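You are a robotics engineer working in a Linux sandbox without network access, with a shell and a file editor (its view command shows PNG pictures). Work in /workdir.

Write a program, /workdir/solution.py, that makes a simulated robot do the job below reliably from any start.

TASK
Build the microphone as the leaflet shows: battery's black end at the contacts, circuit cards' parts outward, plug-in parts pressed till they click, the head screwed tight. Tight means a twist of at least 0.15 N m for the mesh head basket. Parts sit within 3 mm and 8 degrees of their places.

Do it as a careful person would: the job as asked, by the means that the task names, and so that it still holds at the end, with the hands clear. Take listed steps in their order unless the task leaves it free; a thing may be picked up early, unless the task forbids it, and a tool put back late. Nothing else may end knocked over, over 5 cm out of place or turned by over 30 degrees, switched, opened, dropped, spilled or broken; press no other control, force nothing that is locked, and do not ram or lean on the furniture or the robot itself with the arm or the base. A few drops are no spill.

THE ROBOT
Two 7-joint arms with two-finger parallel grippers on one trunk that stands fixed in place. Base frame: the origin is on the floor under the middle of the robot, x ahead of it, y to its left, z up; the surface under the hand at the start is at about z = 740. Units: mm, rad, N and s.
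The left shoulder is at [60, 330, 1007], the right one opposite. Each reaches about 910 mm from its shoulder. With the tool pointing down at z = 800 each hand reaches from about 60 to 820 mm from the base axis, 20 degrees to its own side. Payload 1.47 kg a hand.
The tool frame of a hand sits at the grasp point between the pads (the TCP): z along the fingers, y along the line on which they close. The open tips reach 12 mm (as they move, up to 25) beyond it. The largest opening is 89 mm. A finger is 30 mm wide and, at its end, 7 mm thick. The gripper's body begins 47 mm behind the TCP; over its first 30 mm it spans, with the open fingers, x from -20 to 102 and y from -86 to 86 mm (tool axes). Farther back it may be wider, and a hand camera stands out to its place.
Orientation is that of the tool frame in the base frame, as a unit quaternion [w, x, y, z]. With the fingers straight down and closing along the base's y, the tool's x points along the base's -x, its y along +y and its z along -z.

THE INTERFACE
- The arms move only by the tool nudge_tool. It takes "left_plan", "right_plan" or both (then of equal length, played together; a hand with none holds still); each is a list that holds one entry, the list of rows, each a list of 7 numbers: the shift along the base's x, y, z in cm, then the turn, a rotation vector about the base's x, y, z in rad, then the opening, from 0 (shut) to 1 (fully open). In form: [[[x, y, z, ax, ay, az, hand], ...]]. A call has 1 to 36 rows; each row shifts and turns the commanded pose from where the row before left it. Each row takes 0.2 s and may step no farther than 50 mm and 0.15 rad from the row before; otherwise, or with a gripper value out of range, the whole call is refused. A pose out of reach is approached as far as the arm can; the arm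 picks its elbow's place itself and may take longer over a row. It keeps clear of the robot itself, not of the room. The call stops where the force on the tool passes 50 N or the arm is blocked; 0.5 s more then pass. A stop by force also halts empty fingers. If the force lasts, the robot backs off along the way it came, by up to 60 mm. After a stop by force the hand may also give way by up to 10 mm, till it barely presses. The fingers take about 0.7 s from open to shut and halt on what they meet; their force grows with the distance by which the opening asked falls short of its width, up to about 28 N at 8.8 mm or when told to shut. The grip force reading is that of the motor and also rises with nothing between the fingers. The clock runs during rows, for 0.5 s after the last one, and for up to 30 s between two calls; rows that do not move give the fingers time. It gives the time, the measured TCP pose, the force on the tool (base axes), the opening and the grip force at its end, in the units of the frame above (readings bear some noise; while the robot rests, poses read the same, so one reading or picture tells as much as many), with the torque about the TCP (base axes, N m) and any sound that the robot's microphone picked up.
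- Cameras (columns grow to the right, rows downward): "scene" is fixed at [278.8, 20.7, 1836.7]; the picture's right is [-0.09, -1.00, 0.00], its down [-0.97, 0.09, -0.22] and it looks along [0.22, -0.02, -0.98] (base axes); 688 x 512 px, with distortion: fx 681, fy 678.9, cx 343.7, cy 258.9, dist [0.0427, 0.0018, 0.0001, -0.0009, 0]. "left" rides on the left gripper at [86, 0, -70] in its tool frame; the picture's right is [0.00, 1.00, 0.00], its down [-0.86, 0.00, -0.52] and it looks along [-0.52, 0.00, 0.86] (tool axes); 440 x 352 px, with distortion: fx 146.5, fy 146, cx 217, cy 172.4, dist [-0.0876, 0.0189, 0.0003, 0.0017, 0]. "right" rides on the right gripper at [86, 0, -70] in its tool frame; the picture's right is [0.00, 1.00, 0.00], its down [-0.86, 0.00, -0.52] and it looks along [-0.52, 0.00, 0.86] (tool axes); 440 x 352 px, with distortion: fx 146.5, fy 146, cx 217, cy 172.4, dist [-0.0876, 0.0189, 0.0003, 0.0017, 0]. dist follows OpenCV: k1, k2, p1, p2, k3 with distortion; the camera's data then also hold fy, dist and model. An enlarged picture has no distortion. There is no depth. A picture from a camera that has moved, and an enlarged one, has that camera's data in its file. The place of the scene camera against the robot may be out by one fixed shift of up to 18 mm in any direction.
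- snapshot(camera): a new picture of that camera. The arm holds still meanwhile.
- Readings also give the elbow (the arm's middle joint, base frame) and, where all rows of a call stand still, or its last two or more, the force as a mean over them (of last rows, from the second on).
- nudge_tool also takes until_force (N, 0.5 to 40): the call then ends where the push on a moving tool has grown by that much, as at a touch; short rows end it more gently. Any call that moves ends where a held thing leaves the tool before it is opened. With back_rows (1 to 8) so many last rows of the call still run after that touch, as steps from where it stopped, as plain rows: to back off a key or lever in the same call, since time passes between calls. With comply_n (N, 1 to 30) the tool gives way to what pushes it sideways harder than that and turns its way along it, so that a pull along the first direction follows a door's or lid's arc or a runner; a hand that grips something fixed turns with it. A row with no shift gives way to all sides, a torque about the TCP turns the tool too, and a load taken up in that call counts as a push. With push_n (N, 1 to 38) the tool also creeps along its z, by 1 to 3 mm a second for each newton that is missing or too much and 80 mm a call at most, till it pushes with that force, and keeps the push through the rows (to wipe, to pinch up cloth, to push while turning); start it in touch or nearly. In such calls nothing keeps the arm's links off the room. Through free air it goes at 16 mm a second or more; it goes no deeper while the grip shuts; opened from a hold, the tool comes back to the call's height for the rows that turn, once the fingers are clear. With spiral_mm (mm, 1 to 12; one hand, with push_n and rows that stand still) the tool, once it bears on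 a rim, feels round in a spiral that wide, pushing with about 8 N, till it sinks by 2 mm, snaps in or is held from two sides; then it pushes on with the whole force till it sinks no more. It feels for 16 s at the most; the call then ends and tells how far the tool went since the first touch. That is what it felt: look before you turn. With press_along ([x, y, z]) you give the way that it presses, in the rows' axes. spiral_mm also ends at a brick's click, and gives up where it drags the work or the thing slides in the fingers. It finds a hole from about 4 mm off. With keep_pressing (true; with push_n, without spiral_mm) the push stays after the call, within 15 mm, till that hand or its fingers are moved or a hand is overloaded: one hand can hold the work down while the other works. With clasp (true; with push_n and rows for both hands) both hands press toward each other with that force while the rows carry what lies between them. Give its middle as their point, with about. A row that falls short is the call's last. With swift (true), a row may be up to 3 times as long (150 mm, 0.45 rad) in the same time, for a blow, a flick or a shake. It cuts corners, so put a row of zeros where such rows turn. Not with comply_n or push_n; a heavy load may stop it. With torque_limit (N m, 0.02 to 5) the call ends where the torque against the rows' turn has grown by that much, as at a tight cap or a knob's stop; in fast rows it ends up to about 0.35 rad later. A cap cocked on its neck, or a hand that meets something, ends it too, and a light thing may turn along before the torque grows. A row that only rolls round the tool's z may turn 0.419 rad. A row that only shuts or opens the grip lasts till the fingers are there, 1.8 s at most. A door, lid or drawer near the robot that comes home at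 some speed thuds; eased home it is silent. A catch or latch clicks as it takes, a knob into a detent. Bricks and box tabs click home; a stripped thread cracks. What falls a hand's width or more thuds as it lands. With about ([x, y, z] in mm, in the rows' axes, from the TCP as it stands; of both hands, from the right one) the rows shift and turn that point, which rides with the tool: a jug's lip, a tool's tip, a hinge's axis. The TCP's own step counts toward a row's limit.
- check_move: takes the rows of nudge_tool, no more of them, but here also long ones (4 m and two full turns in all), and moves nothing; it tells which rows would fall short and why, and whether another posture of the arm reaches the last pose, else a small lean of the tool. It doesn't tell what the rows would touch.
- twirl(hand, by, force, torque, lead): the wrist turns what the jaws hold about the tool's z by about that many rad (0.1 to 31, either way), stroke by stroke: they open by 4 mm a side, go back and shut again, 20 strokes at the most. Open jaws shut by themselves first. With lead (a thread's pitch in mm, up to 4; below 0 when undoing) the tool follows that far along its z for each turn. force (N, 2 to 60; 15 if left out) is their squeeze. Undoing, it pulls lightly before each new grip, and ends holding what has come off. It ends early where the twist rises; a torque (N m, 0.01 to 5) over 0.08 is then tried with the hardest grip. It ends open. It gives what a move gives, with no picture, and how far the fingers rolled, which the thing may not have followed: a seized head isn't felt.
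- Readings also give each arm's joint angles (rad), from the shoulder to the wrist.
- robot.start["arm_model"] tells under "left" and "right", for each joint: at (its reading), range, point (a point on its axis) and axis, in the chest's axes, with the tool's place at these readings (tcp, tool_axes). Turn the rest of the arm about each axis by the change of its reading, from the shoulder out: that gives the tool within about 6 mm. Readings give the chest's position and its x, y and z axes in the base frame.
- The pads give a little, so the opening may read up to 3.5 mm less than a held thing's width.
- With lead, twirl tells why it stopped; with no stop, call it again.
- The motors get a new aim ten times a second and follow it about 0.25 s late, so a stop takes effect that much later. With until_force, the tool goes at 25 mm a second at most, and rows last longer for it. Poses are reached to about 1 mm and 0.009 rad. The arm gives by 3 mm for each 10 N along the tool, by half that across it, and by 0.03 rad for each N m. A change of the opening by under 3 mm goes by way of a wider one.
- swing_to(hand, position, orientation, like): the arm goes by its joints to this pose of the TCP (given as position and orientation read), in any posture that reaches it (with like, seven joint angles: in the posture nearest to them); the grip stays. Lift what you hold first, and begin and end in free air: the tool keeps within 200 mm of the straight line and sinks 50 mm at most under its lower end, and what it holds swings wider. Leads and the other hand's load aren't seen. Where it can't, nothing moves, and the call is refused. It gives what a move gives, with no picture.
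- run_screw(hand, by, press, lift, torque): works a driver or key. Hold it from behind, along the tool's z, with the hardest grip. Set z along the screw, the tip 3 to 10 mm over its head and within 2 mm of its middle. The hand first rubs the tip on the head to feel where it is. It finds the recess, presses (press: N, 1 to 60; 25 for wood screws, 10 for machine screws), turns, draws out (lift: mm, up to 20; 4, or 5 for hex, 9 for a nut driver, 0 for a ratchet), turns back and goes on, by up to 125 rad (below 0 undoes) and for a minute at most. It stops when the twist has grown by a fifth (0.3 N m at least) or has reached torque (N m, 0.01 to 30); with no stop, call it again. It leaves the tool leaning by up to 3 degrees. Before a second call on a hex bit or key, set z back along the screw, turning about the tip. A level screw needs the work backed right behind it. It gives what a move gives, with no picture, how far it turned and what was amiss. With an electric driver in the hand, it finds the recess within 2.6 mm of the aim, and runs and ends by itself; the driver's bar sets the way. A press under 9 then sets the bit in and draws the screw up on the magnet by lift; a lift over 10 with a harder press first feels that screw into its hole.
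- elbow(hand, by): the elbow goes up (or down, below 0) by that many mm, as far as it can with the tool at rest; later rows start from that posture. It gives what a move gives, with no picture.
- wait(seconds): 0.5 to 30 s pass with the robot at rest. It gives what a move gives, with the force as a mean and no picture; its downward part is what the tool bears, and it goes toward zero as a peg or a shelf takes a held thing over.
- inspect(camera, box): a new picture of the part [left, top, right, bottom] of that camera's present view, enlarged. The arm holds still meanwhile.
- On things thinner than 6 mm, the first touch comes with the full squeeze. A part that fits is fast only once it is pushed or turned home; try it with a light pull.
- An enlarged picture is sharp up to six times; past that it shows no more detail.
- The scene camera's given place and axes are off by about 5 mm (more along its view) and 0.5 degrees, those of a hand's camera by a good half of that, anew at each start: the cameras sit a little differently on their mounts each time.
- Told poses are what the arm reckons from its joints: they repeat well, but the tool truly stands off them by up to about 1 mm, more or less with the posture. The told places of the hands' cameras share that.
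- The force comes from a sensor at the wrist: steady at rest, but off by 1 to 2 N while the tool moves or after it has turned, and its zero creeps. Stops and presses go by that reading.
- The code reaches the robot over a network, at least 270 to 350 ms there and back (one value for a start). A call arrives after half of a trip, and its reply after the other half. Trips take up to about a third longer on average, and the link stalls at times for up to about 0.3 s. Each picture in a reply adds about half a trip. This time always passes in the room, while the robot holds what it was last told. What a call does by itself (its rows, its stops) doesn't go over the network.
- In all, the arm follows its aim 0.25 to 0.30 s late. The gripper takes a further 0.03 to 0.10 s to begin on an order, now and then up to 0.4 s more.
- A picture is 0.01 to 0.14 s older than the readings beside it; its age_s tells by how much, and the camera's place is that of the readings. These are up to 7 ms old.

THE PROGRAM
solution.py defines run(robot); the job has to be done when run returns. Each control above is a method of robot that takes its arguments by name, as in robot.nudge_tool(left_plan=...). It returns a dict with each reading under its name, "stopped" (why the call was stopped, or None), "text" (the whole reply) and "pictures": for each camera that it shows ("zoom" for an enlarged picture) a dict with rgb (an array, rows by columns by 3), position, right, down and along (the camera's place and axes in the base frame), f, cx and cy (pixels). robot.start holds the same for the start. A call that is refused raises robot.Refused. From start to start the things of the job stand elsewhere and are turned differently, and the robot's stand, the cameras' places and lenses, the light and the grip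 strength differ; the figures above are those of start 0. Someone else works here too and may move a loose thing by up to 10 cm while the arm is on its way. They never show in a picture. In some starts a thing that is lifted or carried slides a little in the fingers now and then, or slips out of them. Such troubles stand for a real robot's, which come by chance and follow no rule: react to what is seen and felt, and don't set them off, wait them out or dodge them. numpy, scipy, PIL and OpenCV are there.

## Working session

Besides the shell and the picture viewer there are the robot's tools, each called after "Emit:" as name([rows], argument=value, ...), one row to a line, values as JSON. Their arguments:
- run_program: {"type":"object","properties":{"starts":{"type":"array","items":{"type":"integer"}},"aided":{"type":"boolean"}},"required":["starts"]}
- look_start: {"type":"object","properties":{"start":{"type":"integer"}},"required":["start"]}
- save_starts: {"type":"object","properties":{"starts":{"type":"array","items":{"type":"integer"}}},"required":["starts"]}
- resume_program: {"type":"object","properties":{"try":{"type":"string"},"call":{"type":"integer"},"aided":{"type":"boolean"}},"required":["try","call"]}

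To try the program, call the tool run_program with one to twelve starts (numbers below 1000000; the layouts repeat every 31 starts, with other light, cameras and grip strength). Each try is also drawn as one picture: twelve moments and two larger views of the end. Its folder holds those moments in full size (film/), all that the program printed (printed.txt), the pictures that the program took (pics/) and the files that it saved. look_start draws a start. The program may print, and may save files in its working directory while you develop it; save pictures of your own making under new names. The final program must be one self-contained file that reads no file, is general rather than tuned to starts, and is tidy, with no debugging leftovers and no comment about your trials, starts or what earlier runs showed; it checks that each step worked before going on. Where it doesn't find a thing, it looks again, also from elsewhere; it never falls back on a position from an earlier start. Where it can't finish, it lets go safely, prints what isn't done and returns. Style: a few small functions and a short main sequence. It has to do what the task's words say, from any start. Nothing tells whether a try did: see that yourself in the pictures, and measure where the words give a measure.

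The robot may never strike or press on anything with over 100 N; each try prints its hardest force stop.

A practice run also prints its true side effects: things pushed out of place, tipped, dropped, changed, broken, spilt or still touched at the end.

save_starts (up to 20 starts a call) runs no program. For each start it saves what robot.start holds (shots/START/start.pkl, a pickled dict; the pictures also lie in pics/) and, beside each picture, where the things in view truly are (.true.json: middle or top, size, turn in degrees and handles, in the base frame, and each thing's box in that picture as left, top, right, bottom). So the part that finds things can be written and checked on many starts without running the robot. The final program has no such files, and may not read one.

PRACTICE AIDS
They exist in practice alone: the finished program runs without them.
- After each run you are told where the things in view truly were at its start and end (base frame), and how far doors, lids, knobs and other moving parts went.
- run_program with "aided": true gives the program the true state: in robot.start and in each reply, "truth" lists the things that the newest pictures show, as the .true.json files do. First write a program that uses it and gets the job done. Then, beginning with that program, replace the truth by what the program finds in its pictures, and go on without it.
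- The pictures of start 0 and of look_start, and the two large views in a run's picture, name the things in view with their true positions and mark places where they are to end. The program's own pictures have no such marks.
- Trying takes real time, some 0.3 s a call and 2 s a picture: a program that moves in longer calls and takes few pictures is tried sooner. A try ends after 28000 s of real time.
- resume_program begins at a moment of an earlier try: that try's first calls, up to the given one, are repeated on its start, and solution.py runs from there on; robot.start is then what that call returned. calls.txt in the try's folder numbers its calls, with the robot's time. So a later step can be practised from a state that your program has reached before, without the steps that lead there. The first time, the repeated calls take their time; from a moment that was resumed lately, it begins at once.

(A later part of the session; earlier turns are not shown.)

```bash
cd /workdir && cat src/c_fit.py src/d_find.py
```

```text
# ---------------------------------------------------------------- fitting shapes to pictures

SIZE_WEIGHT = 1 / 0.2 ** 2  # rounded edges make a shape look smaller or larger by about 0.2 mm


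class View:
    """A picture without distortion, and the pose of the camera that took it."""

    def __init__(self, rgb, camera, f, centre, tool, opening):
        self.rgb, self.camera, self.f, self.centre = rgb, camera, f, np.asarray(centre, float)
        self.tool, self.opening = tool, opening
        self.blockers = [(hand_shape(round(opening)), tool)]
        smooth = cv2.GaussianBlur(rgb.astype(np.float32), (0, 0), 1.0)
        vivid = 2 * smooth - smooth.mean(axis=2, keepdims=True)
        self.slopes = [cv2.Sobel(vivid, cv2.CV_32F, *d, ksize=1) / 2 for d in ((1, 0), (0, 1))]
        grain = np.percentile(norm(self.slopes[0][::3, ::3]), 30)
        self.faint = 0.5 + 1.5 * float(grain) + 0.012 * norm(cv2.blur(smooth, (7, 7)))

    @property
    def eye(self):
        return self.camera[:3, 3]

    def unblocked(self, count):
        """The same view with only so many of its blockers: the hand is the first, its load the second."""
        view = copy.copy(self)
        view.blockers = self.blockers[:count]
        return view

    def project(self, points):
        local = place(inverse(self.camera), points)
        return self.centre + self.f * local[..., :2] / np.maximum(local[..., 2:], 1.0)

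    def scale(self, point):
        """Pixels per mm at this point."""
        return self.f / max((point - self.eye) @ self.camera[:3, 2], 1.0)

    def on_level(self, pixels, z):
        """The points at height z that show at these pixels."""
        flat = (np.asarray(pixels, float) - self.centre) / self.f
        ways = np.concatenate([flat, np.ones_like(flat[..., :1])], axis=-1) @ self.camera[:3, :3].T
        return self.eye + ways * ((z - self.eye[2]) / ways[..., 2])[..., None]

    def mask(self, corners, margin=0.0):
        """The pixels that a convex body with these corners covers, widened by margin mm."""
        canvas = np.zeros(self.rgb.shape[:2], np.uint8)
        corners = corners[(corners - self.eye) @ self.camera[:3, 2] > 5]
        if len(corners):
            outline = cv2.convexHull(self.project(corners).round().astype(np.int32))
            cv2.fillConvexPoly(canvas, outline, 1)
            cv2.polylines(canvas, [outline], True, 1, int(2 * margin * min(self.scale(corners.mean(axis=0)), 10)) + 1)
        return canvas > 0

    def shows(self, points, others=()):
        """Which points lie in the picture, hidden neither by the hand nor by the others (shape, pose)."""
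        uv = self.project(points)
        seen = np.all((uv > 2) & (uv < np.array(self.rgb.shape[1::-1]) - 3), axis=1)
        for shape, T in [*self.blockers, *others]:
            centre = place(T, shape.centre)
            near = seen & (norm(np.cross(centre - points, unit(self.eye - points))) < shape.radius)
            if near.any():
                seen[near] = ~shape.hides(place(inverse(T), points[near]), place(inverse(T), self.eye))
        return seen

    def outline(self, shape, T, others=()):
        """The edge points of a shape that show: places, pixels, normals in the picture and lengths in mm."""
        rows = shape.outline(place(inverse(T), self.eye))
        rows = rows[self.shows(place(T, rows[:, :3]), others)]
        points = place(T, rows[:, :3])
        uv = self.project(points)
        along = (self.project(place(T, rows[:, :3] + 0.1 * rows[:, 3:6])) - uv) / 0.1
        lengths = rows[:, 12] * norm(along) / self.scale(place(T, shape.centre))
        return points, uv, unit(along)[:, ::-1] * [1, -1], lengths

    def edges_near(self, uv, normals, reach):
        """For each pixel the offsets of the four clearest edges along its normal, and their clarity (0 to 1)."""
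        steps = np.arange(-reach - 1, reach + 2)
        along = normals[:, ::-1] * [-1, 1]
        slope_x = slope_y = 0
        for aside in (-1.5, 0, 1.5):
            grid = ((uv + aside * along)[:, None] + steps[:, None] * normals[:, None]).astype(np.float32)
            slope_x = slope_x + cv2.remap(self.slopes[0], grid, None, cv2.INTER_LINEAR) / 3
            slope_y = slope_y + cv2.remap(self.slopes[1], grid, None, cv2.INTER_LINEAR) / 3
        across = norm(slope_x * normals[:, :1, None] + slope_y * normals[:, 1:, None])
        askew = norm(slope_x * along[:, :1, None] + slope_y * along[:, 1:, None])
        before, here, after = across[:, :-2], across[:, 1:-1], across[:, 2:]
        strength = np.maximum(here - askew[:, 1:-1], 0) * ((here >= before) & (here > after))
        strength /= cv2.remap(self.faint, grid, None, cv2.INTER_NEAREST, borderMode=cv2.BORDER_REPLICATE)[:, 1:-1]
        offsets = steps[1:-1] + np.clip((before - after) / np.minimum(2 * (before + after - 2 * here), -1e-6), -1, 1)
        best = np.argsort(-strength, axis=1)[:, :4]
        strength = np.take_along_axis(strength, best, 1)
        return np.take_along_axis(offsets, best, 1), strength ** 2 / (strength ** 2 + 1)


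def trust(shift, tilt, axes=np.eye(3), pivot=(0, 0, 0)):
    """Weights for a pose known to so many mm along, and degrees about, axes through pivot (from the centre)."""
    weights, lever = np.zeros((6, 6)), np.eye(6)
    lever[:3, 3:] = np.cross(np.eye(3), pivot).T
    weights[:3, :3] = axes @ np.diag(np.ones(3) / np.square(shift)) @ axes.T
    weights[3:, 3:] = axes @ np.diag(np.ones(3) / np.square(np.radians(tilt))) @ axes.T
    return lever.T @ weights @ lever


def match_edges(view, shape, T, others, reach):
    """Edges within reach (mm) of a shape's outline: offsets in mm, clarities, lengths, and how the
    outline shifts with a step of the shape, with its size and with a step of the camera in the tool's axes."""
    points, uv, normals, lengths = view.outline(shape, T, others)
    if not len(points):
        return np.zeros((0, 4)), np.zeros((0, 4)), lengths, np.zeros((0, 13))
    centre, R, tool_axes = place(T, shape.centre), view.camera[:3, :3], view.tool[:3, :3]
    scale = view.scale(centre)
    offsets, clarity = view.edges_near(uv, normals, int(max(3, reach * scale)))
    flat = (uv - view.centre) / view.f
    way = np.c_[normals, -np.sum(normals * flat, axis=1)] @ R.T
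    way *= (view.f / scale / ((points - view.eye) @ R[:, 2]))[:, None]
    slopes = np.c_[way, np.cross(points - centre, way), np.sum((points - centre) * way, axis=1) / shape.radius,
                   -way @ tool_axes, -np.cross(points - view.eye, way) @ tool_axes]
    return offsets / scale, clarity, lengths, slopes


def solve_step(matches, spreads, weights, pull):
    """The step that brings the outlines onto their edges, against a prior that pulls toward a step."""
    offsets, clarity, lengths, slopes = (np.concatenate(part) for part in zip(*matches))
    slopes, step = slopes[:, :len(pull)], np.zeros(len(pull))
    for spread in spreads:
        belief = clarity * np.exp(-0.5 * ((offsets - (slopes @ step)[:, None]) / spread) ** 2)
        belief *= (0.1 * lengths / (belief.sum(axis=1) + 0.15))[:, None] / max(spread, 0.3) ** 2
        step = np.linalg.solve(slopes.T @ (belief.sum(axis=1)[:, None] * slopes) + weights,
                               slopes.T @ (belief * offsets).sum(axis=1) + weights @ pull)
    return step


def edge_stages(views, point, reach):
    """Pairs of search reach and spreads, from coarse to as fine as the pictures allow."""
    finest = max(0.22, 0.7 / max(view.scale(point) for view in views))
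    widths = [w for w in (8.0, 4.0, 2.0, 1.0) if 2.5 * finest < w <= max(reach, 1.0)]
    return [(w * 1.5, np.geomspace(w / 2, w / 4, 6)) for w in widths] + [(4 * finest, [finest] * 6)]


def fit(shape, T, views, weights, others=(), reach=4.0, anchor=None):
    """The pose near T in which the shape's outline lies on the edges of the views."""
    anchor = T if anchor is None else anchor
    for width, spreads in edge_stages(views, place(T, shape.centre), reach):
        matches = [match_edges(view, shape, T, others, width) for view in views]
        pull = np.r_[difference(T, anchor, shape.centre), 0]
        T = nudged(T, solve_step(matches, spreads, block_diag(weights, SIZE_WEIGHT), pull)[:6], shape.centre)
    return T


def support(shape, T, views, others=()):
    """The share of the outline that lies on edges, and the length of the outline that shows."""
    found = total = 0.0
    for view in views:
        spread = max(0.35, 0.8 / view.scale(place(T, shape.centre)))
        offsets, clarity, lengths, _ = match_edges(view, shape, T, others, 2.5 * spread)
        found += lengths @ (clarity * np.exp(-0.5 * (offsets / spread) ** 2)).max(axis=1, initial=0)
        total += lengths.sum()
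    return found / max(total, 1.0), total


def fit_mount(shape, T, views, fingers):
    """The shape's pose, and the step (in the tool's axes) that corrects the camera that took all these views.

    The fingers are seen too, and the arm's told pose may be off a little in each view.
    """
    anchor, given, count = T, [view.camera for view in views], len(views)
    steps = np.zeros((count + 1, 6))
    weights = block_diag(trust(20, (0.4, 0.4, 5)), SIZE_WEIGHT, trust(3, 0.35), *[trust(0.5, 0.05)] * count)
    coarse, fine = edge_stages(views, T[:3, 3], 8.0), edge_stages(views, T[:3, 3], 2.0)
    for stage, (width, spreads) in enumerate(coarse + fine):
        matches = []
        for k, view in enumerate(views):
            *found, slopes = match_edges(view, shape, T, (), width)
            matches.append((*found, np.c_[slopes, np.kron(np.eye(count)[k], slopes[:, 7:])]))
            if stage >= len(coarse):
                bare = view.unblocked(0)
                bare.camera = remounted(given[k], view.tool, steps[0])
                *found, slopes = match_edges(bare, fingers, view.tool, (), width)
                matches.append((*found, np.c_[slopes * (np.arange(13) > 6), np.zeros((len(slopes), 6 * count))]))
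        step = solve_step(matches, spreads, weights, np.r_[difference(T, anchor, shape.centre), 0, -steps.ravel()])
        T, steps = nudged(T, step[:6], shape.centre), steps + step[7:].reshape(-1, 6)
        for view, camera, own in zip(views, given, steps[1:]):
            view.camera = remounted(camera, view.tool, steps[0] + own)
    return T, steps[0]


def remounted(camera, tool, step):
    return tool @ nudged(inverse(tool) @ camera, step)


# ---------------------------------------------------------------- finding things

# Brightness, redness and blueness of each paint against the mat's, and how widely they vary.
PAINTS = {
    "mat": ((-0.1, 0, 0), (0.35, 0.025, 0.03)),
    "table": ((0.1, 0.24, -0.15), (0.35, 0.035, 0.045)),
    "wood": ((-0.2, 0.33, -0.26), (0.4, 0.05, 0.07)),
    "paper": ((0.3, 0.16, 0.03), (0.3, 0.035, 0.045)),
    "slate": ((-0.5, 0.11, 0.1), (0.25, 0.035, 0.045)),
    "grey": ((0.1, 0.11, 0.1), (0.3, 0.035, 0.045)),
    "black": ((-0.95, 0.11, 0.06), (0.45, 0.055, 0.06)),
    "steel": ((0.2, 0.13, 0.05), (0.5, 0.04, 0.07)),
    "mesh": ((-0.5, 0.1, 0.01), (0.45, 0.08, 0.07)),
    "red": ((-0.6, 0.92, 0.02), (0.45, 0.25, 0.08)),
    "yellow": ((0.1, 0.31, -0.75), (0.35, 0.08, 0.35)),
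    "gold": ((0, 0.27, -0.55), (0.55, 0.12, 0.35)),
    "teal": ((-0.55, -0.4, 0.05), (0.45, 0.22, 0.08)),
    "green": ((-0.4, -0.2, -0.27), (0.35, 0.2, 0.1)),
    "blue": ((-0.5, -0.06, 0.44), (0.4, 0.1, 0.15)),
}
GLARE = np.array([(0.65, 0.13, 0.03), (0.2, 0.04, 0.06)])
GLARES = {"yellow": {0: 1, 0.5: 0.5}, "gold": {0: 1, 0.5: 0.3, 1: 0.2}, "steel": {0: 1, 1: 0.3}, "black": {0: 1, 0.3: 0.3},
          "red": {0: 1, 0.4: 0.3}, "teal": {0: 1, 0.4: 0.3}}
MIRRORS = ("steel", "gold")
LAYER = {paint: k for k, paint in enumerate(PAINTS)}
EDGE_WORTH = 5.0  # a millimetre of edge counts as much as so many square millimetres of paint
BENCH = np.array([[-600, -270], [460, 340]])  # where parts are sought, in the mat's frame

Guess = namedtuple("Guess", "score pose quality")


def tints(rgb):
    """Brightness, redness and blueness."""
    light = np.log(rgb.astype(np.float32) + 10)
    return np.stack([light[..., 1], light[..., 0] - light[..., 1], light[..., 2] - light[..., 1]], axis=-1)


def mat_tint(view):
    """The mat's tint in an overview: it is the greenest of the large, light surfaces."""
    tint = tints(cv2.blur(view.rgb, (5, 5))[::4, ::4]).reshape(-1, 3)
    tint = tint[tint[:, 0] > np.percentile(tint[:, 0], 75) - 0.8]
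    return np.median(tint[np.abs(tint[:, 1] - np.percentile(tint[:, 1], 15)) < 0.04], axis=0)


def paint_odds(tint, paint):
    """How likely a paint is to look like this, in plain light or with some glare on it."""
    odds, plain = 0, np.array(PAINTS[paint])
    for glare, chance in GLARES.get(paint, {0: 1}).items():
        mean, spread = np.float32(plain + glare * (GLARE - plain))
        odds += np.float32(chance / spread.prod()) * np.exp(-0.5 * np.sum(((tint - mean) / spread) ** 2, axis=-1))
    return odds


def weave(view, scale):
    """How much each pixel looks like fine mesh, from 0 to 1."""
    light = np.log(view.rgb.mean(axis=2, dtype=np.float32) + 10)
    ripple = np.abs(light - cv2.GaussianBlur(light, (0, 0), 1.2 * scale))
    ripple = cv2.medianBlur(np.uint8(np.minimum(ripple * 1000, 255)), int(5 * scale) | 1).astype(np.float32)
    return np.clip(ripple / (np.median(ripple) + 3) / 2 - 1, 0, 1)


def edge_map(view, radians, scale):
    """How clear an edge with this normal lies near each pixel, from 0 to 1."""
    (x, y), c, s = view.slopes, np.float32(np.cos(radians)), np.float32(np.sin(radians))
    strength = np.maximum(norm(c * x + s * y) - norm(c * y - s * x), 0) / view.faint
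    clarity = cv2.blur(strength ** 2 / (strength ** 2 + 2), (3, 3))
    return cv2.GaussianBlur(cv2.dilate(clarity, np.ones((int(scale) | 1,) * 2)), (0, 0), 0.6 * scale)


def large_patches(mask):
    """The pixels (column, row) of a mask's large patches."""
    mask = cv2.morphologyEx(mask.astype(np.uint8), cv2.MORPH_OPEN, np.ones((15, 15)))
    _, labels, stats, _ = cv2.connectedComponentsWithStats(mask)
    return np.argwhere((mask > 0) & (stats[labels, cv2.CC_STAT_AREA] > 20000))[:, ::-1]


class Sight:
    """What each pixel of a view tells, in per cent, for each paint and for edges of eight directions."""

    def __init__(self, view, white, point, base=None):
        self.view, scale = view, view.scale(point)
        tint = tints(cv2.GaussianBlur(view.rgb, (0, 0), 1.2)) - white
        for paint in ("mat", "table", "slate"):
            mean = np.array(PAINTS[paint][0])
            alike = norm(tint[..., 1:] - mean[1:]) < 0.04
            if alike.mean() > 0.08:
                tint[..., 0] -= np.median(tint[alike, 0]) - mean[0] - 0.1
                break
        woven = weave(view, scale)
        odds = [paint_odds(tint, paint) * (0.05 + 6 * woven if paint == "mesh" else 1) + 5 for paint in PAINTS]
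        ground, top = (odds[0] + odds[1] - 10) * (1 - 0.98 * woven) + 5, functools.reduce(np.maximum, odds)
        if base is not None:
            ground = np.where(view.mask(place(base, SHAPES["base"].pieces[0].corners)), odds[LAYER["slate"]], ground)
        self.bare = [(odds[k] == top) & (top > 100) for k in (0, 1)]
        self.maps = np.zeros((len(PAINTS) + 8, *top.shape), np.int8)
        for k, paint in enumerate(PAINTS):
            evidence = np.tanh(np.log(odds[k] / ground) / 3) - 0.7 * np.tanh(np.log(top / odds[k]) / 6)
            self.maps[k] = 100 * np.maximum(evidence, -0.2 if paint == "mesh" else -1)
        for k in range(8):
            self.maps[len(PAINTS) + k] = 100 * edge_map(view, k * np.pi / 8, scale) - 35
        self.free = np.ones(top.shape, bool)
        self.free[[0, -1]] = self.free[:, [0, -1]] = False
        for shape, T in view.blockers:
            self.cover(shape.pieces, T)

    def cover(self, pieces, T):
        """Strikes out the pixels that these pieces account for."""
        for piece in pieces:
            self.free &= ~self.view.mask(place(T, piece.corners), 1.0)

    def keep_to_table(self):
        pixels = large_patches(self.bare[0] | self.bare[1])
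        if len(pixels):
            self.free &= self.view.mask(self.view.on_level(cv2.convexHull(pixels.astype(np.int32))[:, 0], TABLE))

    def rate(self, shape, T, shifts=np.zeros((1, 2))):
        """How well the picture bears out a shape at T, shifted by each of these (x, y); and the best it could do."""
        view = self.view
        rows, paints, areas = shape.face(place(inverse(T), view.eye))
        areas *= np.where(np.isin(paints, MIRRORS) & (rows[:, 3:] @ T[2, :3] < 0.4), 0.3, 1)
        every = len(rows) // 400 + 1
        edge_points, _, normals, lengths = view.outline(shape, T)
        ways = np.round(np.arctan2(normals[:, 1], normals[:, 0]) * 8 / np.pi).astype(int) % 8
        points = np.vstack([place(T, rows[::every, :3]), edge_points])
        layers = np.r_[[LAYER[paint] for paint in paints[::every]], len(PAINTS) + ways].astype(int)
        weights = np.r_[areas[::every] * every, EDGE_WORTH * lengths]
        uv = view.project(points)
        uv = uv + np.einsum("sk,knc->snc", shifts, [view.project(points + way) - uv for way in (X, Y)])
        u, v = np.clip(uv.round(), 0, np.array(self.free.shape[::-1]) - 1).astype(int).transpose(2, 0, 1)
        return (self.maps[layers, v, u] * self.free[v, u]) @ weights / 100, weights.sum()

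    def seeds(self, shape, mat, count):
        """The places on the bench where this shape's paints gather."""
        view, paints = self.view, np.unique(shape.paints)
        evidence = np.maximum(self.maps[[LAYER[paint] for paint in paints]].max(axis=0), 0) * self.free / np.float32(100)
        pixels = np.stack(np.meshgrid(*[np.arange(0, size, 4) for size in self.free.shape[::-1]]), axis=-1)
        points = view.on_level(pixels, TABLE + 5 + np.median(shape.size) / 2)
        local = place(inverse(mat), points)[..., :2]
        evidence = cv2.blur(evidence, (4, 4))[::4, ::4] * np.all((local > BENCH[0]) & (local < BENCH[1]), axis=-1)
        spread = shape.radius * view.scale(points.mean(axis=(0, 1))) / 4
        heat = cv2.GaussianBlur(evidence, (0, 0), 0.45 * spread) - 0.6 * cv2.GaussianBlur(evidence, (0, 0), 1.3 * spread)
        peaks = (heat >= cv2.dilate(heat, np.ones((int(spread) | 1,) * 2))) & (heat > 0.25 * heat.max()) & (heat > 0.02)
        return points[peaks][np.argsort(-heat[peaks])[:count]]


def settle(kind, T, floor, margin=0.0):
    """The pose in which a part at T comes to rest."""
    middle = PARTS[kind].middle * Z
    for _ in range(5):
        points = place(T, np.vstack([SHAPES[kind].points, SHAPES[kind].corners]))
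        arms, heights = points - place(T, middle), points[:, 2] - floor.height(points, margin)
        low = heights < heights.min() + 0.2 * SHAPES[kind].radius
        rise, *tilt = linprog([1, 0, 0], -np.c_[np.ones(len(arms)), arms[:, 1], -arms[:, 0]][low], heights[low],
                              bounds=[(None, None), (-0.1, 0.1), (-0.1, 0.1)]).x
        T = nudged(T, np.r_[0, 0, rise, tilt, 0], middle)
    return T


@functools.cache
def rests(kind):
    """The ways in which a part can lie on a level floor, with its centre over the origin."""
    shape, turns = SHAPES[kind], PARTS[kind].turns
    rolls = range(0, 360 // turns if turns else 1, 30 if kind == "frame" else 90)
    sides = [turn(X, 90) @ turn(Z, roll) for roll in rolls] + [turn(X, 180)] * (kind not in (*REVERSIBLE, "battery"))
    found = []
    for side in [np.eye(4)] + sides * (kind != "base"):
        T = settle(kind, side, Floor(np.eye(4)))
        if angle(T[2, :3], side[2, :3]) < 20:
            repeats = turns if side[2, 2] ** 2 > 0.5 else 1 + (kind in REVERSIBLE)
            T = shifted(T, -place(T, shape.centre) * [1, 1, 0])
            found += [turn(Z, yaw) @ T for yaw in range(0, 360 // repeats if repeats else 1, 10)]
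    return found


def grid(reach, step):
    steps = np.arange(-(reach // step), reach // step + 1) * step
    return np.array(list(itertools.product(steps, steps)))


def best_shift(shape, T, sights, shifts):
    scores = sum(sight.rate(shape, T, shifts)[0] for sight in sights)
    return Guess(scores.max(), shifted(T, [*shifts[scores.argmax()], 0]), 0)


def judge(shape, T, sights, others=()):
    """A guess with its score, and that as a share of what a perfect picture would give."""
    share, length = support(shape, T, [sight.view for sight in sights], others)
    ratings = [sight.rate(shape, T) for sight in sights]
    score = max(0, sum(scores[0] for scores, _ in ratings) + EDGE_WORTH * (share - 0.4) * length)
    return Guess(score * (0.8 if T[2, 2] < -0.5 else 1), T, score / (sum(most for _, most in ratings) + 1))


def distinct(shape, poses, shift, radians, count):
    """The first of these poses that differ from one another."""
    chosen = []
    for T in poses:
        steps = [difference(T, other, shape.centre) for other in chosen]
        if len(chosen) < count and all(norm(step[:3]) > shift or norm(step[3:]) > radians for step in steps):
            chosen.append(T)
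    return chosen


def rest_fit(kind, T, views, floor, others=(), reach=4.0):
    """Fits a part that rests somewhere near T."""
    shape = SHAPES[kind]
    T = fit(shape, T, views, trust((9, 9, 3), (5, 5, 9)), others, reach)
    resting = settle(kind, T, floor, -1.0)
    step = difference(T, resting, shape.centre)
    if abs(step[2]) < 2.5 and norm(step[3:]) < 0.08:
        return fit(shape, T, views, trust((5, 5, 0.5), (1, 1, 5)), others, 2.0, resting)
    return fit(shape, T, views, trust(3, 5), others, 2.0)


def search(kind, seed, sights, floor, others=(), tries=3):
    """Poses in which a part may lie near the point seed."""
    shape, views = SHAPES[kind], [sight.view for sight in sights]
    shifts = grid(0.35 * shape.radius + 5, 1.2 * shape.step)
    rough = [best_shift(shape, shifted(T, [*seed[:2], floor.height(seed)]), sights, shifts) for T in rests(kind)]
    rough = [guess.pose for guess in sorted(rough, key=lambda guess: -guess.score) if guess.score > 0]
    return [rest_fit(kind, resting, views, floor, others, 8.0 if kind == "base" else 4.0)
            for T in distinct(shape, rough, shape.radius / 2, 0.45, tries)
            for resting in distinct(shape, [settle(kind, T, floor, margin) for margin in (-4, 4)], 2, 0.05, 2)]


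def find_mat(sights):
    """The mat's pose, from overviews."""
    points = [sight.view.on_level(large_patches(sight.bare[0])[::5], TABLE + MAT[2]) for sight in sights]
    middle, size, degrees = cv2.minAreaRect(np.vstack(points)[:, :2].astype(np.float32))
    if np.abs(np.sort(size)[::-1] - MAT[:2]).max() > 60:
        raise Setback("the mat is not to be seen")
    ways = [pose((*middle, TABLE + MAT[2])) @ turn(Z, degrees + 90 * (size[0] < size[1]) + flip) for flip in (0, 180)]
    rough = max((best_shift(SHAPES["holders"], T, sights, grid(24, 3)) for T in ways), key=lambda guess: guess.score)
    return fit(MAT_WITH_HOLDERS, rough.pose, [sight.view for sight in sights], trust((9, 9, 0.1), (0.02, 0.02, 2)), reach=8.0)


def find_leaflet(sights, mat):
    guesses = [best_shift(SHAPES["leaflet"], mat @ pose((0, 260, -MAT[2])) @ turn(Z, yaw), sights, grid(170, 7))
               for yaw in range(-24, 25, 3)]
    rough = max(guesses, key=lambda guess: guess.score)
    return fit(SHAPES["leaflet"], rough.pose, [sight.view for sight in sights], trust((9, 9, 0.1), (1, 1, 3)), reach=8.0)


def find_parts(parts, sights, floor):
    """Gives each part the pose in which it shows in the overviews, or none; the clearest goes first."""
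    tried = {(part, sight): ([], []) for part in parts for sight in sights}
    for (part, sight), (_, poses) in tried.items():
        if part.pose is not None:
            poses.append(fit(part.shape, part.pose, [sight.view], trust((2, 2, 0.5), 1), reach=2.0))

    def best_guess(part, anew):
        guesses = [Guess(0, None, 0)]
        for sight in sights:
            seeds, poses = tried[part, sight]
            for seed in sight.seeds(part.shape, floor.mat, 3) if anew else ():
                if all(norm(seed - old) > 8 for old in seeds):
                    seeds.append(seed)
                    poses += search(part.kind, seed, [sight], floor)
            guesses += [judge(part.shape, T, [sight]) for T in poses]
        best = max(guesses, key=lambda guess: guess.score * guess.quality)
        return best if anew or best.quality > 0.45 else best_guess(part, True)

    hopes = {part: best_guess(part, False) for part in parts}
    while hopes:
        part = max(hopes, key=lambda part: hopes[part].score * hopes[part].quality)
        hope, guess = hopes.pop(part), best_guess(part, False)
        if guess.score < 0.8 * hope.score:
            hopes[part] = guess
            continue
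        part.pose, part.quality = guess.pose if guess.quality > 0.08 else None, guess.quality
        for sight in sights if part.pose is not None else ():
            sight.cover(part.shape.pieces, part.pose)
```

```bash
cd /workdir && cat src/e_arm.py src/f_hand.py
```

```text
# ---------------------------------------------------------------- the arms

DOWN = pose(rotation=np.diag([-1.0, 1.0, -1.0]))
CAMERA = pose((86.2, 0, -70), np.array([[0, 1, 0], [-0.856, 0, -0.517], [-0.517, 0, 0.856]]).T)
WIDE = 88.8


def tip(opening):
    """How far the finger tips reach beyond the grasp point."""
    return np.sqrt(55 ** 2 - (opening / 2 - 8.5) ** 2) - 30


def balls(xs, ys, zs, radius):
    return [(*centre, radius) for centre in itertools.product(xs, ys, zs)]


def finger_balls(opening):
    """The fingers and their links as rows of centre and radius, in the tool's frame."""
    half, end = opening / 2, tip(opening)
    knuckle = np.array([np.interp(opening, (0, 53, WIDE), v) for v in ((52, 70, 81), (-45, -52, -67))])
    rows = balls(np.linspace(-13, 13, 7), [half + 3.2], end - np.array([3.2, 9]), 3.2)
    rows += balls((-13, 13), [half + 3.2], end - np.linspace(14, 37, 6), 3.2)
    rows += balls([0], [half + 6.5], end - np.linspace(15, 35, 4), 6.5)
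    rows += balls((-7, 7), [half + 12], [end - 46], 8)
    for share in (0.33, 0.66, 1):
        y, z = (1 - share) * np.array([half + 12, end - 46]) + share * knuckle
        rows.append((0, y, z, 9))
    return np.vstack([rows, np.array(rows) * [1, -1, 1, 1]])


BODY_BALLS = np.array(balls((-12, 3, 19), np.linspace(-41, 41, 6), [-59], 13) + balls([3], (-26, 0, 26), (-80, -105), 31)
                      + balls([0], (-15, 15), [-135], 39) + balls([0], [0], (-170, -200, -230), 40)
                      + balls([-44], [0], (-92, -110), 22) + [(91, 0, -82, 26), (65, 0, -106, 14)])


def hand_balls(opening):
    return np.vstack([finger_balls(opening), BODY_BALLS])


@functools.cache
def hand_shape(opening):
    """What of a hand shows in its own camera."""
    half, end = opening / 2, tip(opening)
    pads = [box(34, 8.5, end - 42, end + 1, y=side * (half + 3.4)) for side in (-1, 1)]
    ribs = [box(30, 30, -50, end - 35, y=side * (half + 16)) for side in (-1, 1)]
    ribs += [box(18, 9, end - 42, end - 7, y=side * (half + 10)) for side in (-1, 1)]
    return Shape(*[Piece("black", corners) for corners in pads + ribs + [box(56, 108, -70, -46, x=4)]])


def finger_shape(opening):
    """The pads and their plates, true to size."""
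    def plate(width, radius, y0, y1, z0, z1):
        ends = [wheel(2 * radius, y0, y1, z1 - radius, side * (width / 2 - radius)) for side in (-1, 1)]
        return np.vstack([*ends, box(width, abs(y1 - y0), z0, z0 + 1, y=(y0 + y1) / 2)])

    half, end = opening / 2, tip(opening)
    return Shape(*[Piece("black", corners) for side in (-1, 1) for corners in (
        plate(29, 1.2, side * half, side * (half + 2), end - 37.9, end - 0.75),
        plate(31.8, 3, side * (half + 2), side * (half + 6.9), end - 39, end))])


class Linkage:
    """An arm's joints."""
    EASY = np.array([0, 0.2, 0, 1.7, 0, 1.1, 0])

    def __init__(self, model, chest):
        self.at, self.axes = np.array(model["at"]), unit(np.array(model["axis"]))
        self.points = np.array(model["point"]) + chest
        self.tool = pose(np.array(model["tcp"]) + chest, Rotation.from_matrix(np.array(model["tool_axes"]).T).as_matrix())
        self.low, self.high = np.array(model["range"]).T + [[0.14], [-0.14]]
        self.low[3], self.low[6], self.high[6] = 0.68, self.low[6] + 0.22, self.high[6] - 0.22
        self.shoulder = self.points[0]

    def forward(self, q):
        """For rows of joint angles: the tool's poses, and the joints' points and axes."""
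        T, points, axes = np.tile(np.eye(4), (len(q), 1, 1)), [], []
        for point, axis, change in zip(self.points, self.axes, (q - self.at).T):
            points.append(T[:, :3, :3] @ point + T[:, :3, 3])
            axes.append(T[:, :3, :3] @ axis)
            step = np.tile(np.eye(4), (len(q), 1, 1))
            step[:, :3, :3] = Rotation.from_rotvec(change[:, None] * axis).as_matrix()
            step[:, :3, 3] = point - step[:, :3, :3] @ point
            T = T @ step
        return T @ self.tool, np.stack(points, axis=1), np.stack(axes, axis=1)

    def solve(self, goals, near=None):
        """Joint angles for these poses, easy ones or near the given ones, and which of them get there."""
        goals = np.asarray(goals)
        if near is None:
            out = goals[:, :3, 3] - 200 * goals[:, :3, 2] - self.shoulder
            q = np.tile(self.EASY, (len(goals), 1))
            q[:, 0] = np.arctan2(out[:, 1], out[:, 0]) * self.axes[0, 2]
        else:
            q = np.broadcast_to(near, (len(goals), 7)).copy()
        for count in range(45):
            T, points, axes = self.forward(q)
            twist = Rotation.from_matrix(goals[:, :3, :3] @ T[:, :3, :3].transpose(0, 2, 1)).as_rotvec()
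            error = np.c_[(goals[:, :3, 3] - T[:, :3, 3]) / 300, twist]
            J = np.concatenate([np.cross(axes, T[:, None, :3, 3] - points) / 300, axes], axis=2).transpose(0, 2, 1)
            if near is None and count == 0:
                q[:, 6] += np.sum(twist * axes[:, 6], axis=1)
                continue
            ease = np.zeros_like(q) if near is not None or count > 25 else -0.2 * q * [0, 0, 1, 0, 0.3, 0, 0]
            J = J * np.where(((q <= self.low) | (q >= self.high)) & (count % 3 > 0), 0.05, 1)[:, None]
            rest = (error - (J @ ease[..., None])[..., 0])[..., None]
            step = ease + (J.transpose(0, 2, 1) @ np.linalg.solve(J @ J.transpose(0, 2, 1) + 0.002 * np.eye(6), rest))[..., 0]
            q += step * np.minimum(1, 0.5 / np.abs(step).max(axis=1, initial=1e-9))[:, None]
            if near is None and count < 25:
                q[:, 6] = (q[:, 6] + np.pi) % (2 * np.pi) - np.pi
            q = np.clip(q, self.low, self.high)
            if norm(error).max() < 1e-3 and (near is not None or count > 25):
                break
        return q, norm(error) < 0.004

    def strain(self, q):
        """How near to their limits these postures are: 0 when easy, about 1 at a limit."""
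        gap = np.minimum(q - self.low, self.high - q)
        return (np.clip(1 - gap / 0.45, 0, 1) ** 2).sum(axis=-1)

    def link_balls(self, points):
        """Balls along the forearm and wrist, for rows of joint points."""
        elbow, wrist = points[:, 3], points[:, 5]
        centres = np.stack([wrist + share * (elbow - wrist) for share in (0, 0.15, 0.3, 0.5, 0.7, 1)], axis=1)
        return np.concatenate([centres, np.full((*centres.shape[:2], 1), 66.0)], axis=2)


# Shifts in the tool's frame for a second look, the best first.
ASIDE = [(-80, 0, -10), (-75, 0, -45), (-40, 55, -20), (-40, -55, -20), (-60, 0, -80), (0, 60, -30), (0, -60, -30),
         (50, 0, -30), (0, 0, -60)]


class Space:
    """The room that the things leave free."""

    def __init__(self, things, mat):
        self.floor = Floor(mat)
        self.tree = cKDTree(np.vstack([place(thing.pose, thing.shape.points) for thing in things]))

    def above(self, spheres):
        """The least gap between each set of balls and the mat or table."""
        centres, radii = spheres[..., :3], spheres[..., 3]
        return (centres[..., 2] - radii - self.floor.height(centres, radii + 1)).min(axis=-1)

    def beside(self, spheres, enough=25.0):
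        """The least gap between each set of balls and the things, up to enough."""
        centres, radii = spheres[..., :3], spheres[..., 3]
        gaps = np.empty(radii.shape)
        for group in (radii < 10, radii >= 10):
            if group.any():
                reach = radii[group].max() + enough
                gaps[group] = self.tree.query(centres[group], distance_upper_bound=reach)[0] - radii[group]
        return np.minimum(gaps.min(axis=-1), enough)

    def gap(self, spheres, enough=25.0):
        return np.minimum(self.above(spheres), self.beside(spheres, enough))


def carried(poses, spheres):
    """The balls, given in the tool's frame, at each of the tool's poses."""
    poses = np.asarray(poses)
    centres = np.einsum("nij,kj->nki", poses[:, :3, :3], spheres[:, :3]) + poses[:, None, :3, 3]
    return np.concatenate([centres, np.broadcast_to(spheres[:, 3:], (*centres.shape[:2], 1))], axis=2)


def between(A, B, step):
    """Poses on the straight way from A to B, at most step mm and 0.1 rad apart."""
    change = difference(A, B)
    count = int(np.ceil(max(norm(change[:3]) / step, norm(change[3:]) / 0.1, 1e-6)))
    return [nudged(A, change * k / count) for k in range(1, count + 1)]


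def lens_matrix(f, centre):
    return np.array([[f, 0, centre[0]], [0, f, centre[1]], [0, 0, 1]])


def camera_pose(picture):
    axes = np.c_[picture["right"], picture["down"], picture["along"]]
    return pose(picture["position"], Rotation.from_matrix(axes).as_matrix())


class Hand:
    """One arm with its gripper and camera."""

    def __init__(self, robot, name):
        self.robot, self.name = robot, name
        self.side = 1 if name == "left" else -1
        self.arm = Linkage(robot.start["arm_model"][name], np.array(robot.start["chest position"]))
        self.lens = robot.start["pictures"][name]
        self.mount = CAMERA
        self.load = self.grasp = self.white = None
        self.asked = WIDE
        self.note(robot.start)
        self.aim = self.pose

    def note(self, reply):
        w, *xyz = reply[self.name + "_orientation"]
        self.pose = pose(reply[self.name + "_position"], Rotation.from_quat([*xyz, w]).as_matrix())
        self.joints = np.array(reply[self.name + "_joint angles"])
        self.opening = reply[self.name + "_opening"]
        self.force = np.array(reply[self.name + "_wrist_force"])
        self.reply = reply
        if self.load:
            self.load.pose = self.pose @ self.grasp
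        return reply

    def call(self, control, **arguments):
        """Any control that moves this hand to a pose of its own choosing."""
        reply = self.note(getattr(self.robot, control)(hand=self.name, **arguments))
        self.aim = self.pose
        return reply

    def glide(self, poses, **options):
        """Moves through these poses; tells whether the last one was reached without a stop."""
        for first in range(0, len(poses), 36):
            chunk, rows = poses[first:first + 36], []
            for A, B in zip([self.aim, *chunk], chunk):
                change = difference(A, B)
                rows.append([*map(float, change[:3] / 10), *map(float, change[3:]), float(self.asked / WIDE)])
            reply = self.note(self.robot.nudge_tool(**{self.name + "_plan": [rows]}, **options))
            miss = difference(self.pose, chunk[-1])
            self.aim = self.pose if reply["stopped"] or norm(miss[:3]) > 2 or norm(miss[3:]) > 0.02 else chunk[-1]
            if reply["stopped"] or norm(miss[:3]) > 8 or norm(miss[3:]) > 0.06:
                return False
        return True

    def line(self, goal, step=25.0, **options):
        return self.glide(between(self.aim, goal, step), **options)

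    def arrive(self, goal, point, way):
        """Comes to goal from 8 mm back along way, so that this point of the tool is off by little across it."""
        offset = np.zeros(3)
        for _ in range(4):
            if not self.glide(between(self.aim, shifted(goal, offset - 8 * way), 12) + [shifted(goal, offset)]):
                raise Setback("the %s hand did not get to its place: %s" % (self.name, self.reply["stopped"]))
            miss = place(goal, point) - place(self.pose, point)
            miss -= way * (miss @ way)
            log('   arrive miss', miss) #DEV
            if norm(miss) < 0.35:
                break
            offset += miss

    def push(self, force, **options):
        """Presses straight down."""
        self.glide([self.aim] * 8, push_n=float(force), press_along=[0, 0, -1], **options)
        log('   push', force, options, self.reply['text'][:300] if options else '', self.force) #DEV
        self.aim = self.pose

    def grip(self, opening):
        self.asked = float(np.clip(opening, 0, WIDE))
        self.glide([self.aim])

    def balls(self):
        """The hand with what it holds."""
        if not self.load:
            return np.vstack([hand_balls(self.opening), finger_balls(self.asked)])
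        points = place(self.grasp, self.load.shape.skin[::5, :3])
        return np.vstack([hand_balls(self.opening), np.c_[points, np.zeros(len(points))]])

    def route(self, space, goal):
        """A free way in joint space to the posture goal, as rows of joint angles; None if there is none."""
        spheres, arm = self.balls(), self.arm

        def gaps(q):
            poses, points, _ = arm.forward(q)
            near_self = norm(poses[:, :2, 3] - arm.shoulder[:2]) - 150
            return np.minimum(near_self, space.gap(np.concatenate([carried(poses, spheres), arm.link_balls(points)], axis=1)))

        def raised(q, lift):
            T = arm.forward(q[None])[0][0]
            inward = unit((arm.shoulder - T[:3, 3]) * [1, 1, 0])
            options, ok = arm.solve([shifted(T, lift * (Z + share * inward)) for share in (0, 0.3, 0.6, 1)], q)
            return options[ok.argmax()]

        ends = np.array([self.joints, goal])
        end_gaps, end_places = gaps(ends), arm.forward(ends)[0][:, :3, 3]
        lifts = [(0, 0), (0, 50), (50, 0), (50, 50), (110, 40), (40, 110), (110, 110), (180, 60), (60, 180), (180, 180),
                 (250, 120), (120, 250), (260, 260)]
        for detour, (first, last) in itertools.product((False, True), lifts):
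            stops = [ends[0], raised(ends[0], first), raised(ends[1], last), ends[1]]
            if detour:
                stops.insert(2, np.r_[(stops[1][0] + stops[2][0]) / 2, -0.4, 0, 2.0, 0, 1.5, (stops[1][6] + stops[2][6]) / 2])
            way = np.vstack([np.linspace(a, b, int(np.abs((b - a) / [1, 1, 1, 1, 2, 2, 3]).max() / 0.02) + 2)
                             for a, b in zip(stops, stops[1:])])
            from_ends = norm(arm.forward(way)[0][:, None, :3, 3] - end_places)
            needed = np.minimum(18, (np.minimum(end_gaps, 18) - 3 + 0.15 * from_ends).min(axis=1))
            if np.all(gaps(way[::4]) >= needed[::4]) and np.all(gaps(way) >= needed):
                return way
        return None

    def travel(self, space, goal, joints=None):
        """Goes round the things to the pose goal."""
        near, ok = self.arm.solve([goal], self.joints)
        if joints is None:
            easy, reached = self.arm.solve([goal])
            joints = easy[0] if reached[0] or not ok[0] else near[0]
        way = self.route(space, joints)
        if way is None:
            raise Setback("no free way for the %s hand" % self.name)
        poses = self.arm.forward(way)[0]
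        start, end = difference(poses[0], self.aim), difference(poses[-1], goal)
        poses = [nudged(T, start + share * (end - start)) for T, share in zip(poses, np.linspace(0, 1, len(way)))]
        speed = 0.75 if self.load else 1.0
        cost = [max(norm(change[:3]) / 42, norm(change[3:]) / 0.13, np.abs(b - a).max() / 0.16) / speed
                for change, a, b in zip(map(difference, poses, poses[1:]), way, way[1:])]
        spent = np.r_[0, np.cumsum(cost)]
        marks = np.interp(np.linspace(0, spent[-1], int(spent[-1]) + 2)[1:], spent, np.arange(len(way)))
        rows = [nudged(poses[k], (mark - k) * difference(poses[k], poses[k + 1]))
                for mark, k in zip(marks, np.minimum(marks.astype(int), len(way) - 2))]
        if not self.glide(rows):
            if self.reply["stopped"]:
                raise Setback("the %s hand was stopped on its way: %s" % (self.name, self.reply["stopped"]))
            self.swing(goal, joints)

    def swing(self, goal, joints=None):
        joints = self.arm.solve([goal])[0][0] if joints is None else joints
        x, y, z, w = Rotation.from_matrix(goal[:3, :3]).as_quat()
        try:
            self.call("swing_to", position=goal[:3, 3].tolist(), orientation=[w, x, y, z], like=joints.tolist())
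        except self.robot.Refused as refusal:
            raise Setback("the %s hand does not get there: %s" % (self.name, refusal))

    def pixels(self, points):
        """Where points show in the camera's plain picture."""
        local, (k1, k2, *_) = place(inverse(self.pose @ self.mount), points), self.lens["dist"]
        flat = local[..., :2] / np.maximum(local[..., 2:], 1.0)
        off = np.minimum(np.sum(flat ** 2, axis=-1, keepdims=True), 3)
        return np.array([self.lens["cx"], self.lens["cy"]]) + self.lens["f"] * flat * (1 + k1 * off + k2 * off ** 2)

    def zoom(self, middle, half):
        """The enlarged view of a box of the plain picture."""
        size = np.array(self.lens["rgb"].shape[1::-1])
        half = np.minimum(half * size / size[1], size / 2)
        middle = np.clip(middle, half, size - half)
        corners = [int(round(v)) for v in (*(middle - half), *(middle + half))]
        picture = self.robot.inspect(camera=self.name, box=corners)["pictures"]["zoom"]
        self.pose = pose(self.pose[:3, 3], camera_pose(picture)[:3, :3] @ CAMERA[:3, :3].T)
        view = View(picture["rgb"], self.pose @ self.mount, picture["f"], (picture["cx"], picture["cy"]), self.pose,
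                    self.opening)
        if self.load:
            view.blockers.append((self.load.shape, self.pose @ self.grasp))
        return view

    def view(self, points, margin=10.0):
        """An enlarged view that shows these points."""
        uv = self.pixels(np.vstack([points + margin * way for way in (X, -X, Y, -Y)]))
        low, high = uv.min(axis=0), uv.max(axis=0)
        return self.zoom((low + high) / 2, max(29.0, *((high - low) / [2.5, 2])))

    def two_views(self, space, stand, joints, *point_sets):
        """Views of each set of points, first from beside stand and then from stand itself."""
        options = np.array([stand @ pose(shift) for shift in ASIDE] + [stand])
        postures, ok = self.arm.solve(options, joints)
        free = np.flatnonzero(ok[:-1] & (space.gap(carried(options[:-1], self.balls())) > 14))
        views = []
        for k in (*free[:1], -1):
            self.travel(space, options[k], postures[k])
            views.append([self.view(points) for points in point_sets])
        return list(zip(*views))

    def overview(self, low, high):
        """The table between two corners (x, y) as seen from here, pieced together from enlarged views."""
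        eye, scale = (self.pose @ self.mount)[:3, 3], 1.6
        camera, f = pose(eye, -np.array([Y, X, Z])), scale * (eye[2] - TABLE)
        centre, size = scale * (high - eye[:2])[::-1], (scale * (high - low)).astype(int)[::-1]

        def laid(view):
            warp = lens_matrix(f, centre) @ camera[:3, :3].T @ view.camera[:3, :3]
            warp = warp @ np.linalg.inv(lens_matrix(view.f, view.centre))
            whole = cv2.warpPerspective(np.ones(view.rgb.shape[:2], np.float32), warp, size) > 0.999
            return cv2.warpPerspective(view.rgb, warp, size).astype(np.float32), whole

        uv = self.pixels(np.array([(x, y, TABLE) for x, y in itertools.product(*np.linspace(low, high, 30).T)]))
        uv = np.clip(uv, 0, self.lens["rgb"].shape[1::-1])
        span = np.ptp(uv, axis=0)
        counts = np.ceil(span / [80, 63]).astype(int)
        plain = self.zoom(np.zeros(2), np.inf)
        wide, _ = laid(plain)
        canvas = wide.copy()
        for cell in itertools.product(*map(range, counts)):
            middle = uv.min(axis=0) + (np.array(cell) + 0.5) * span / counts
            if np.any(np.all(np.abs(uv - middle) < span / counts / 2, axis=1)):
                tile, whole = laid(self.zoom(middle, 35.0))
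                lit = whole & (wide[..., 1] > 0.8 * np.median(wide[whole, 1]))
                canvas[whole] = tile[whole] * np.median((wide[lit] + 1) / (tile[lit] + 1))
        view = View(np.minimum(canvas, 255).astype(np.uint8), camera, f, centre, self.pose, self.opening)
        view.blockers = plain.blockers
        return view
```

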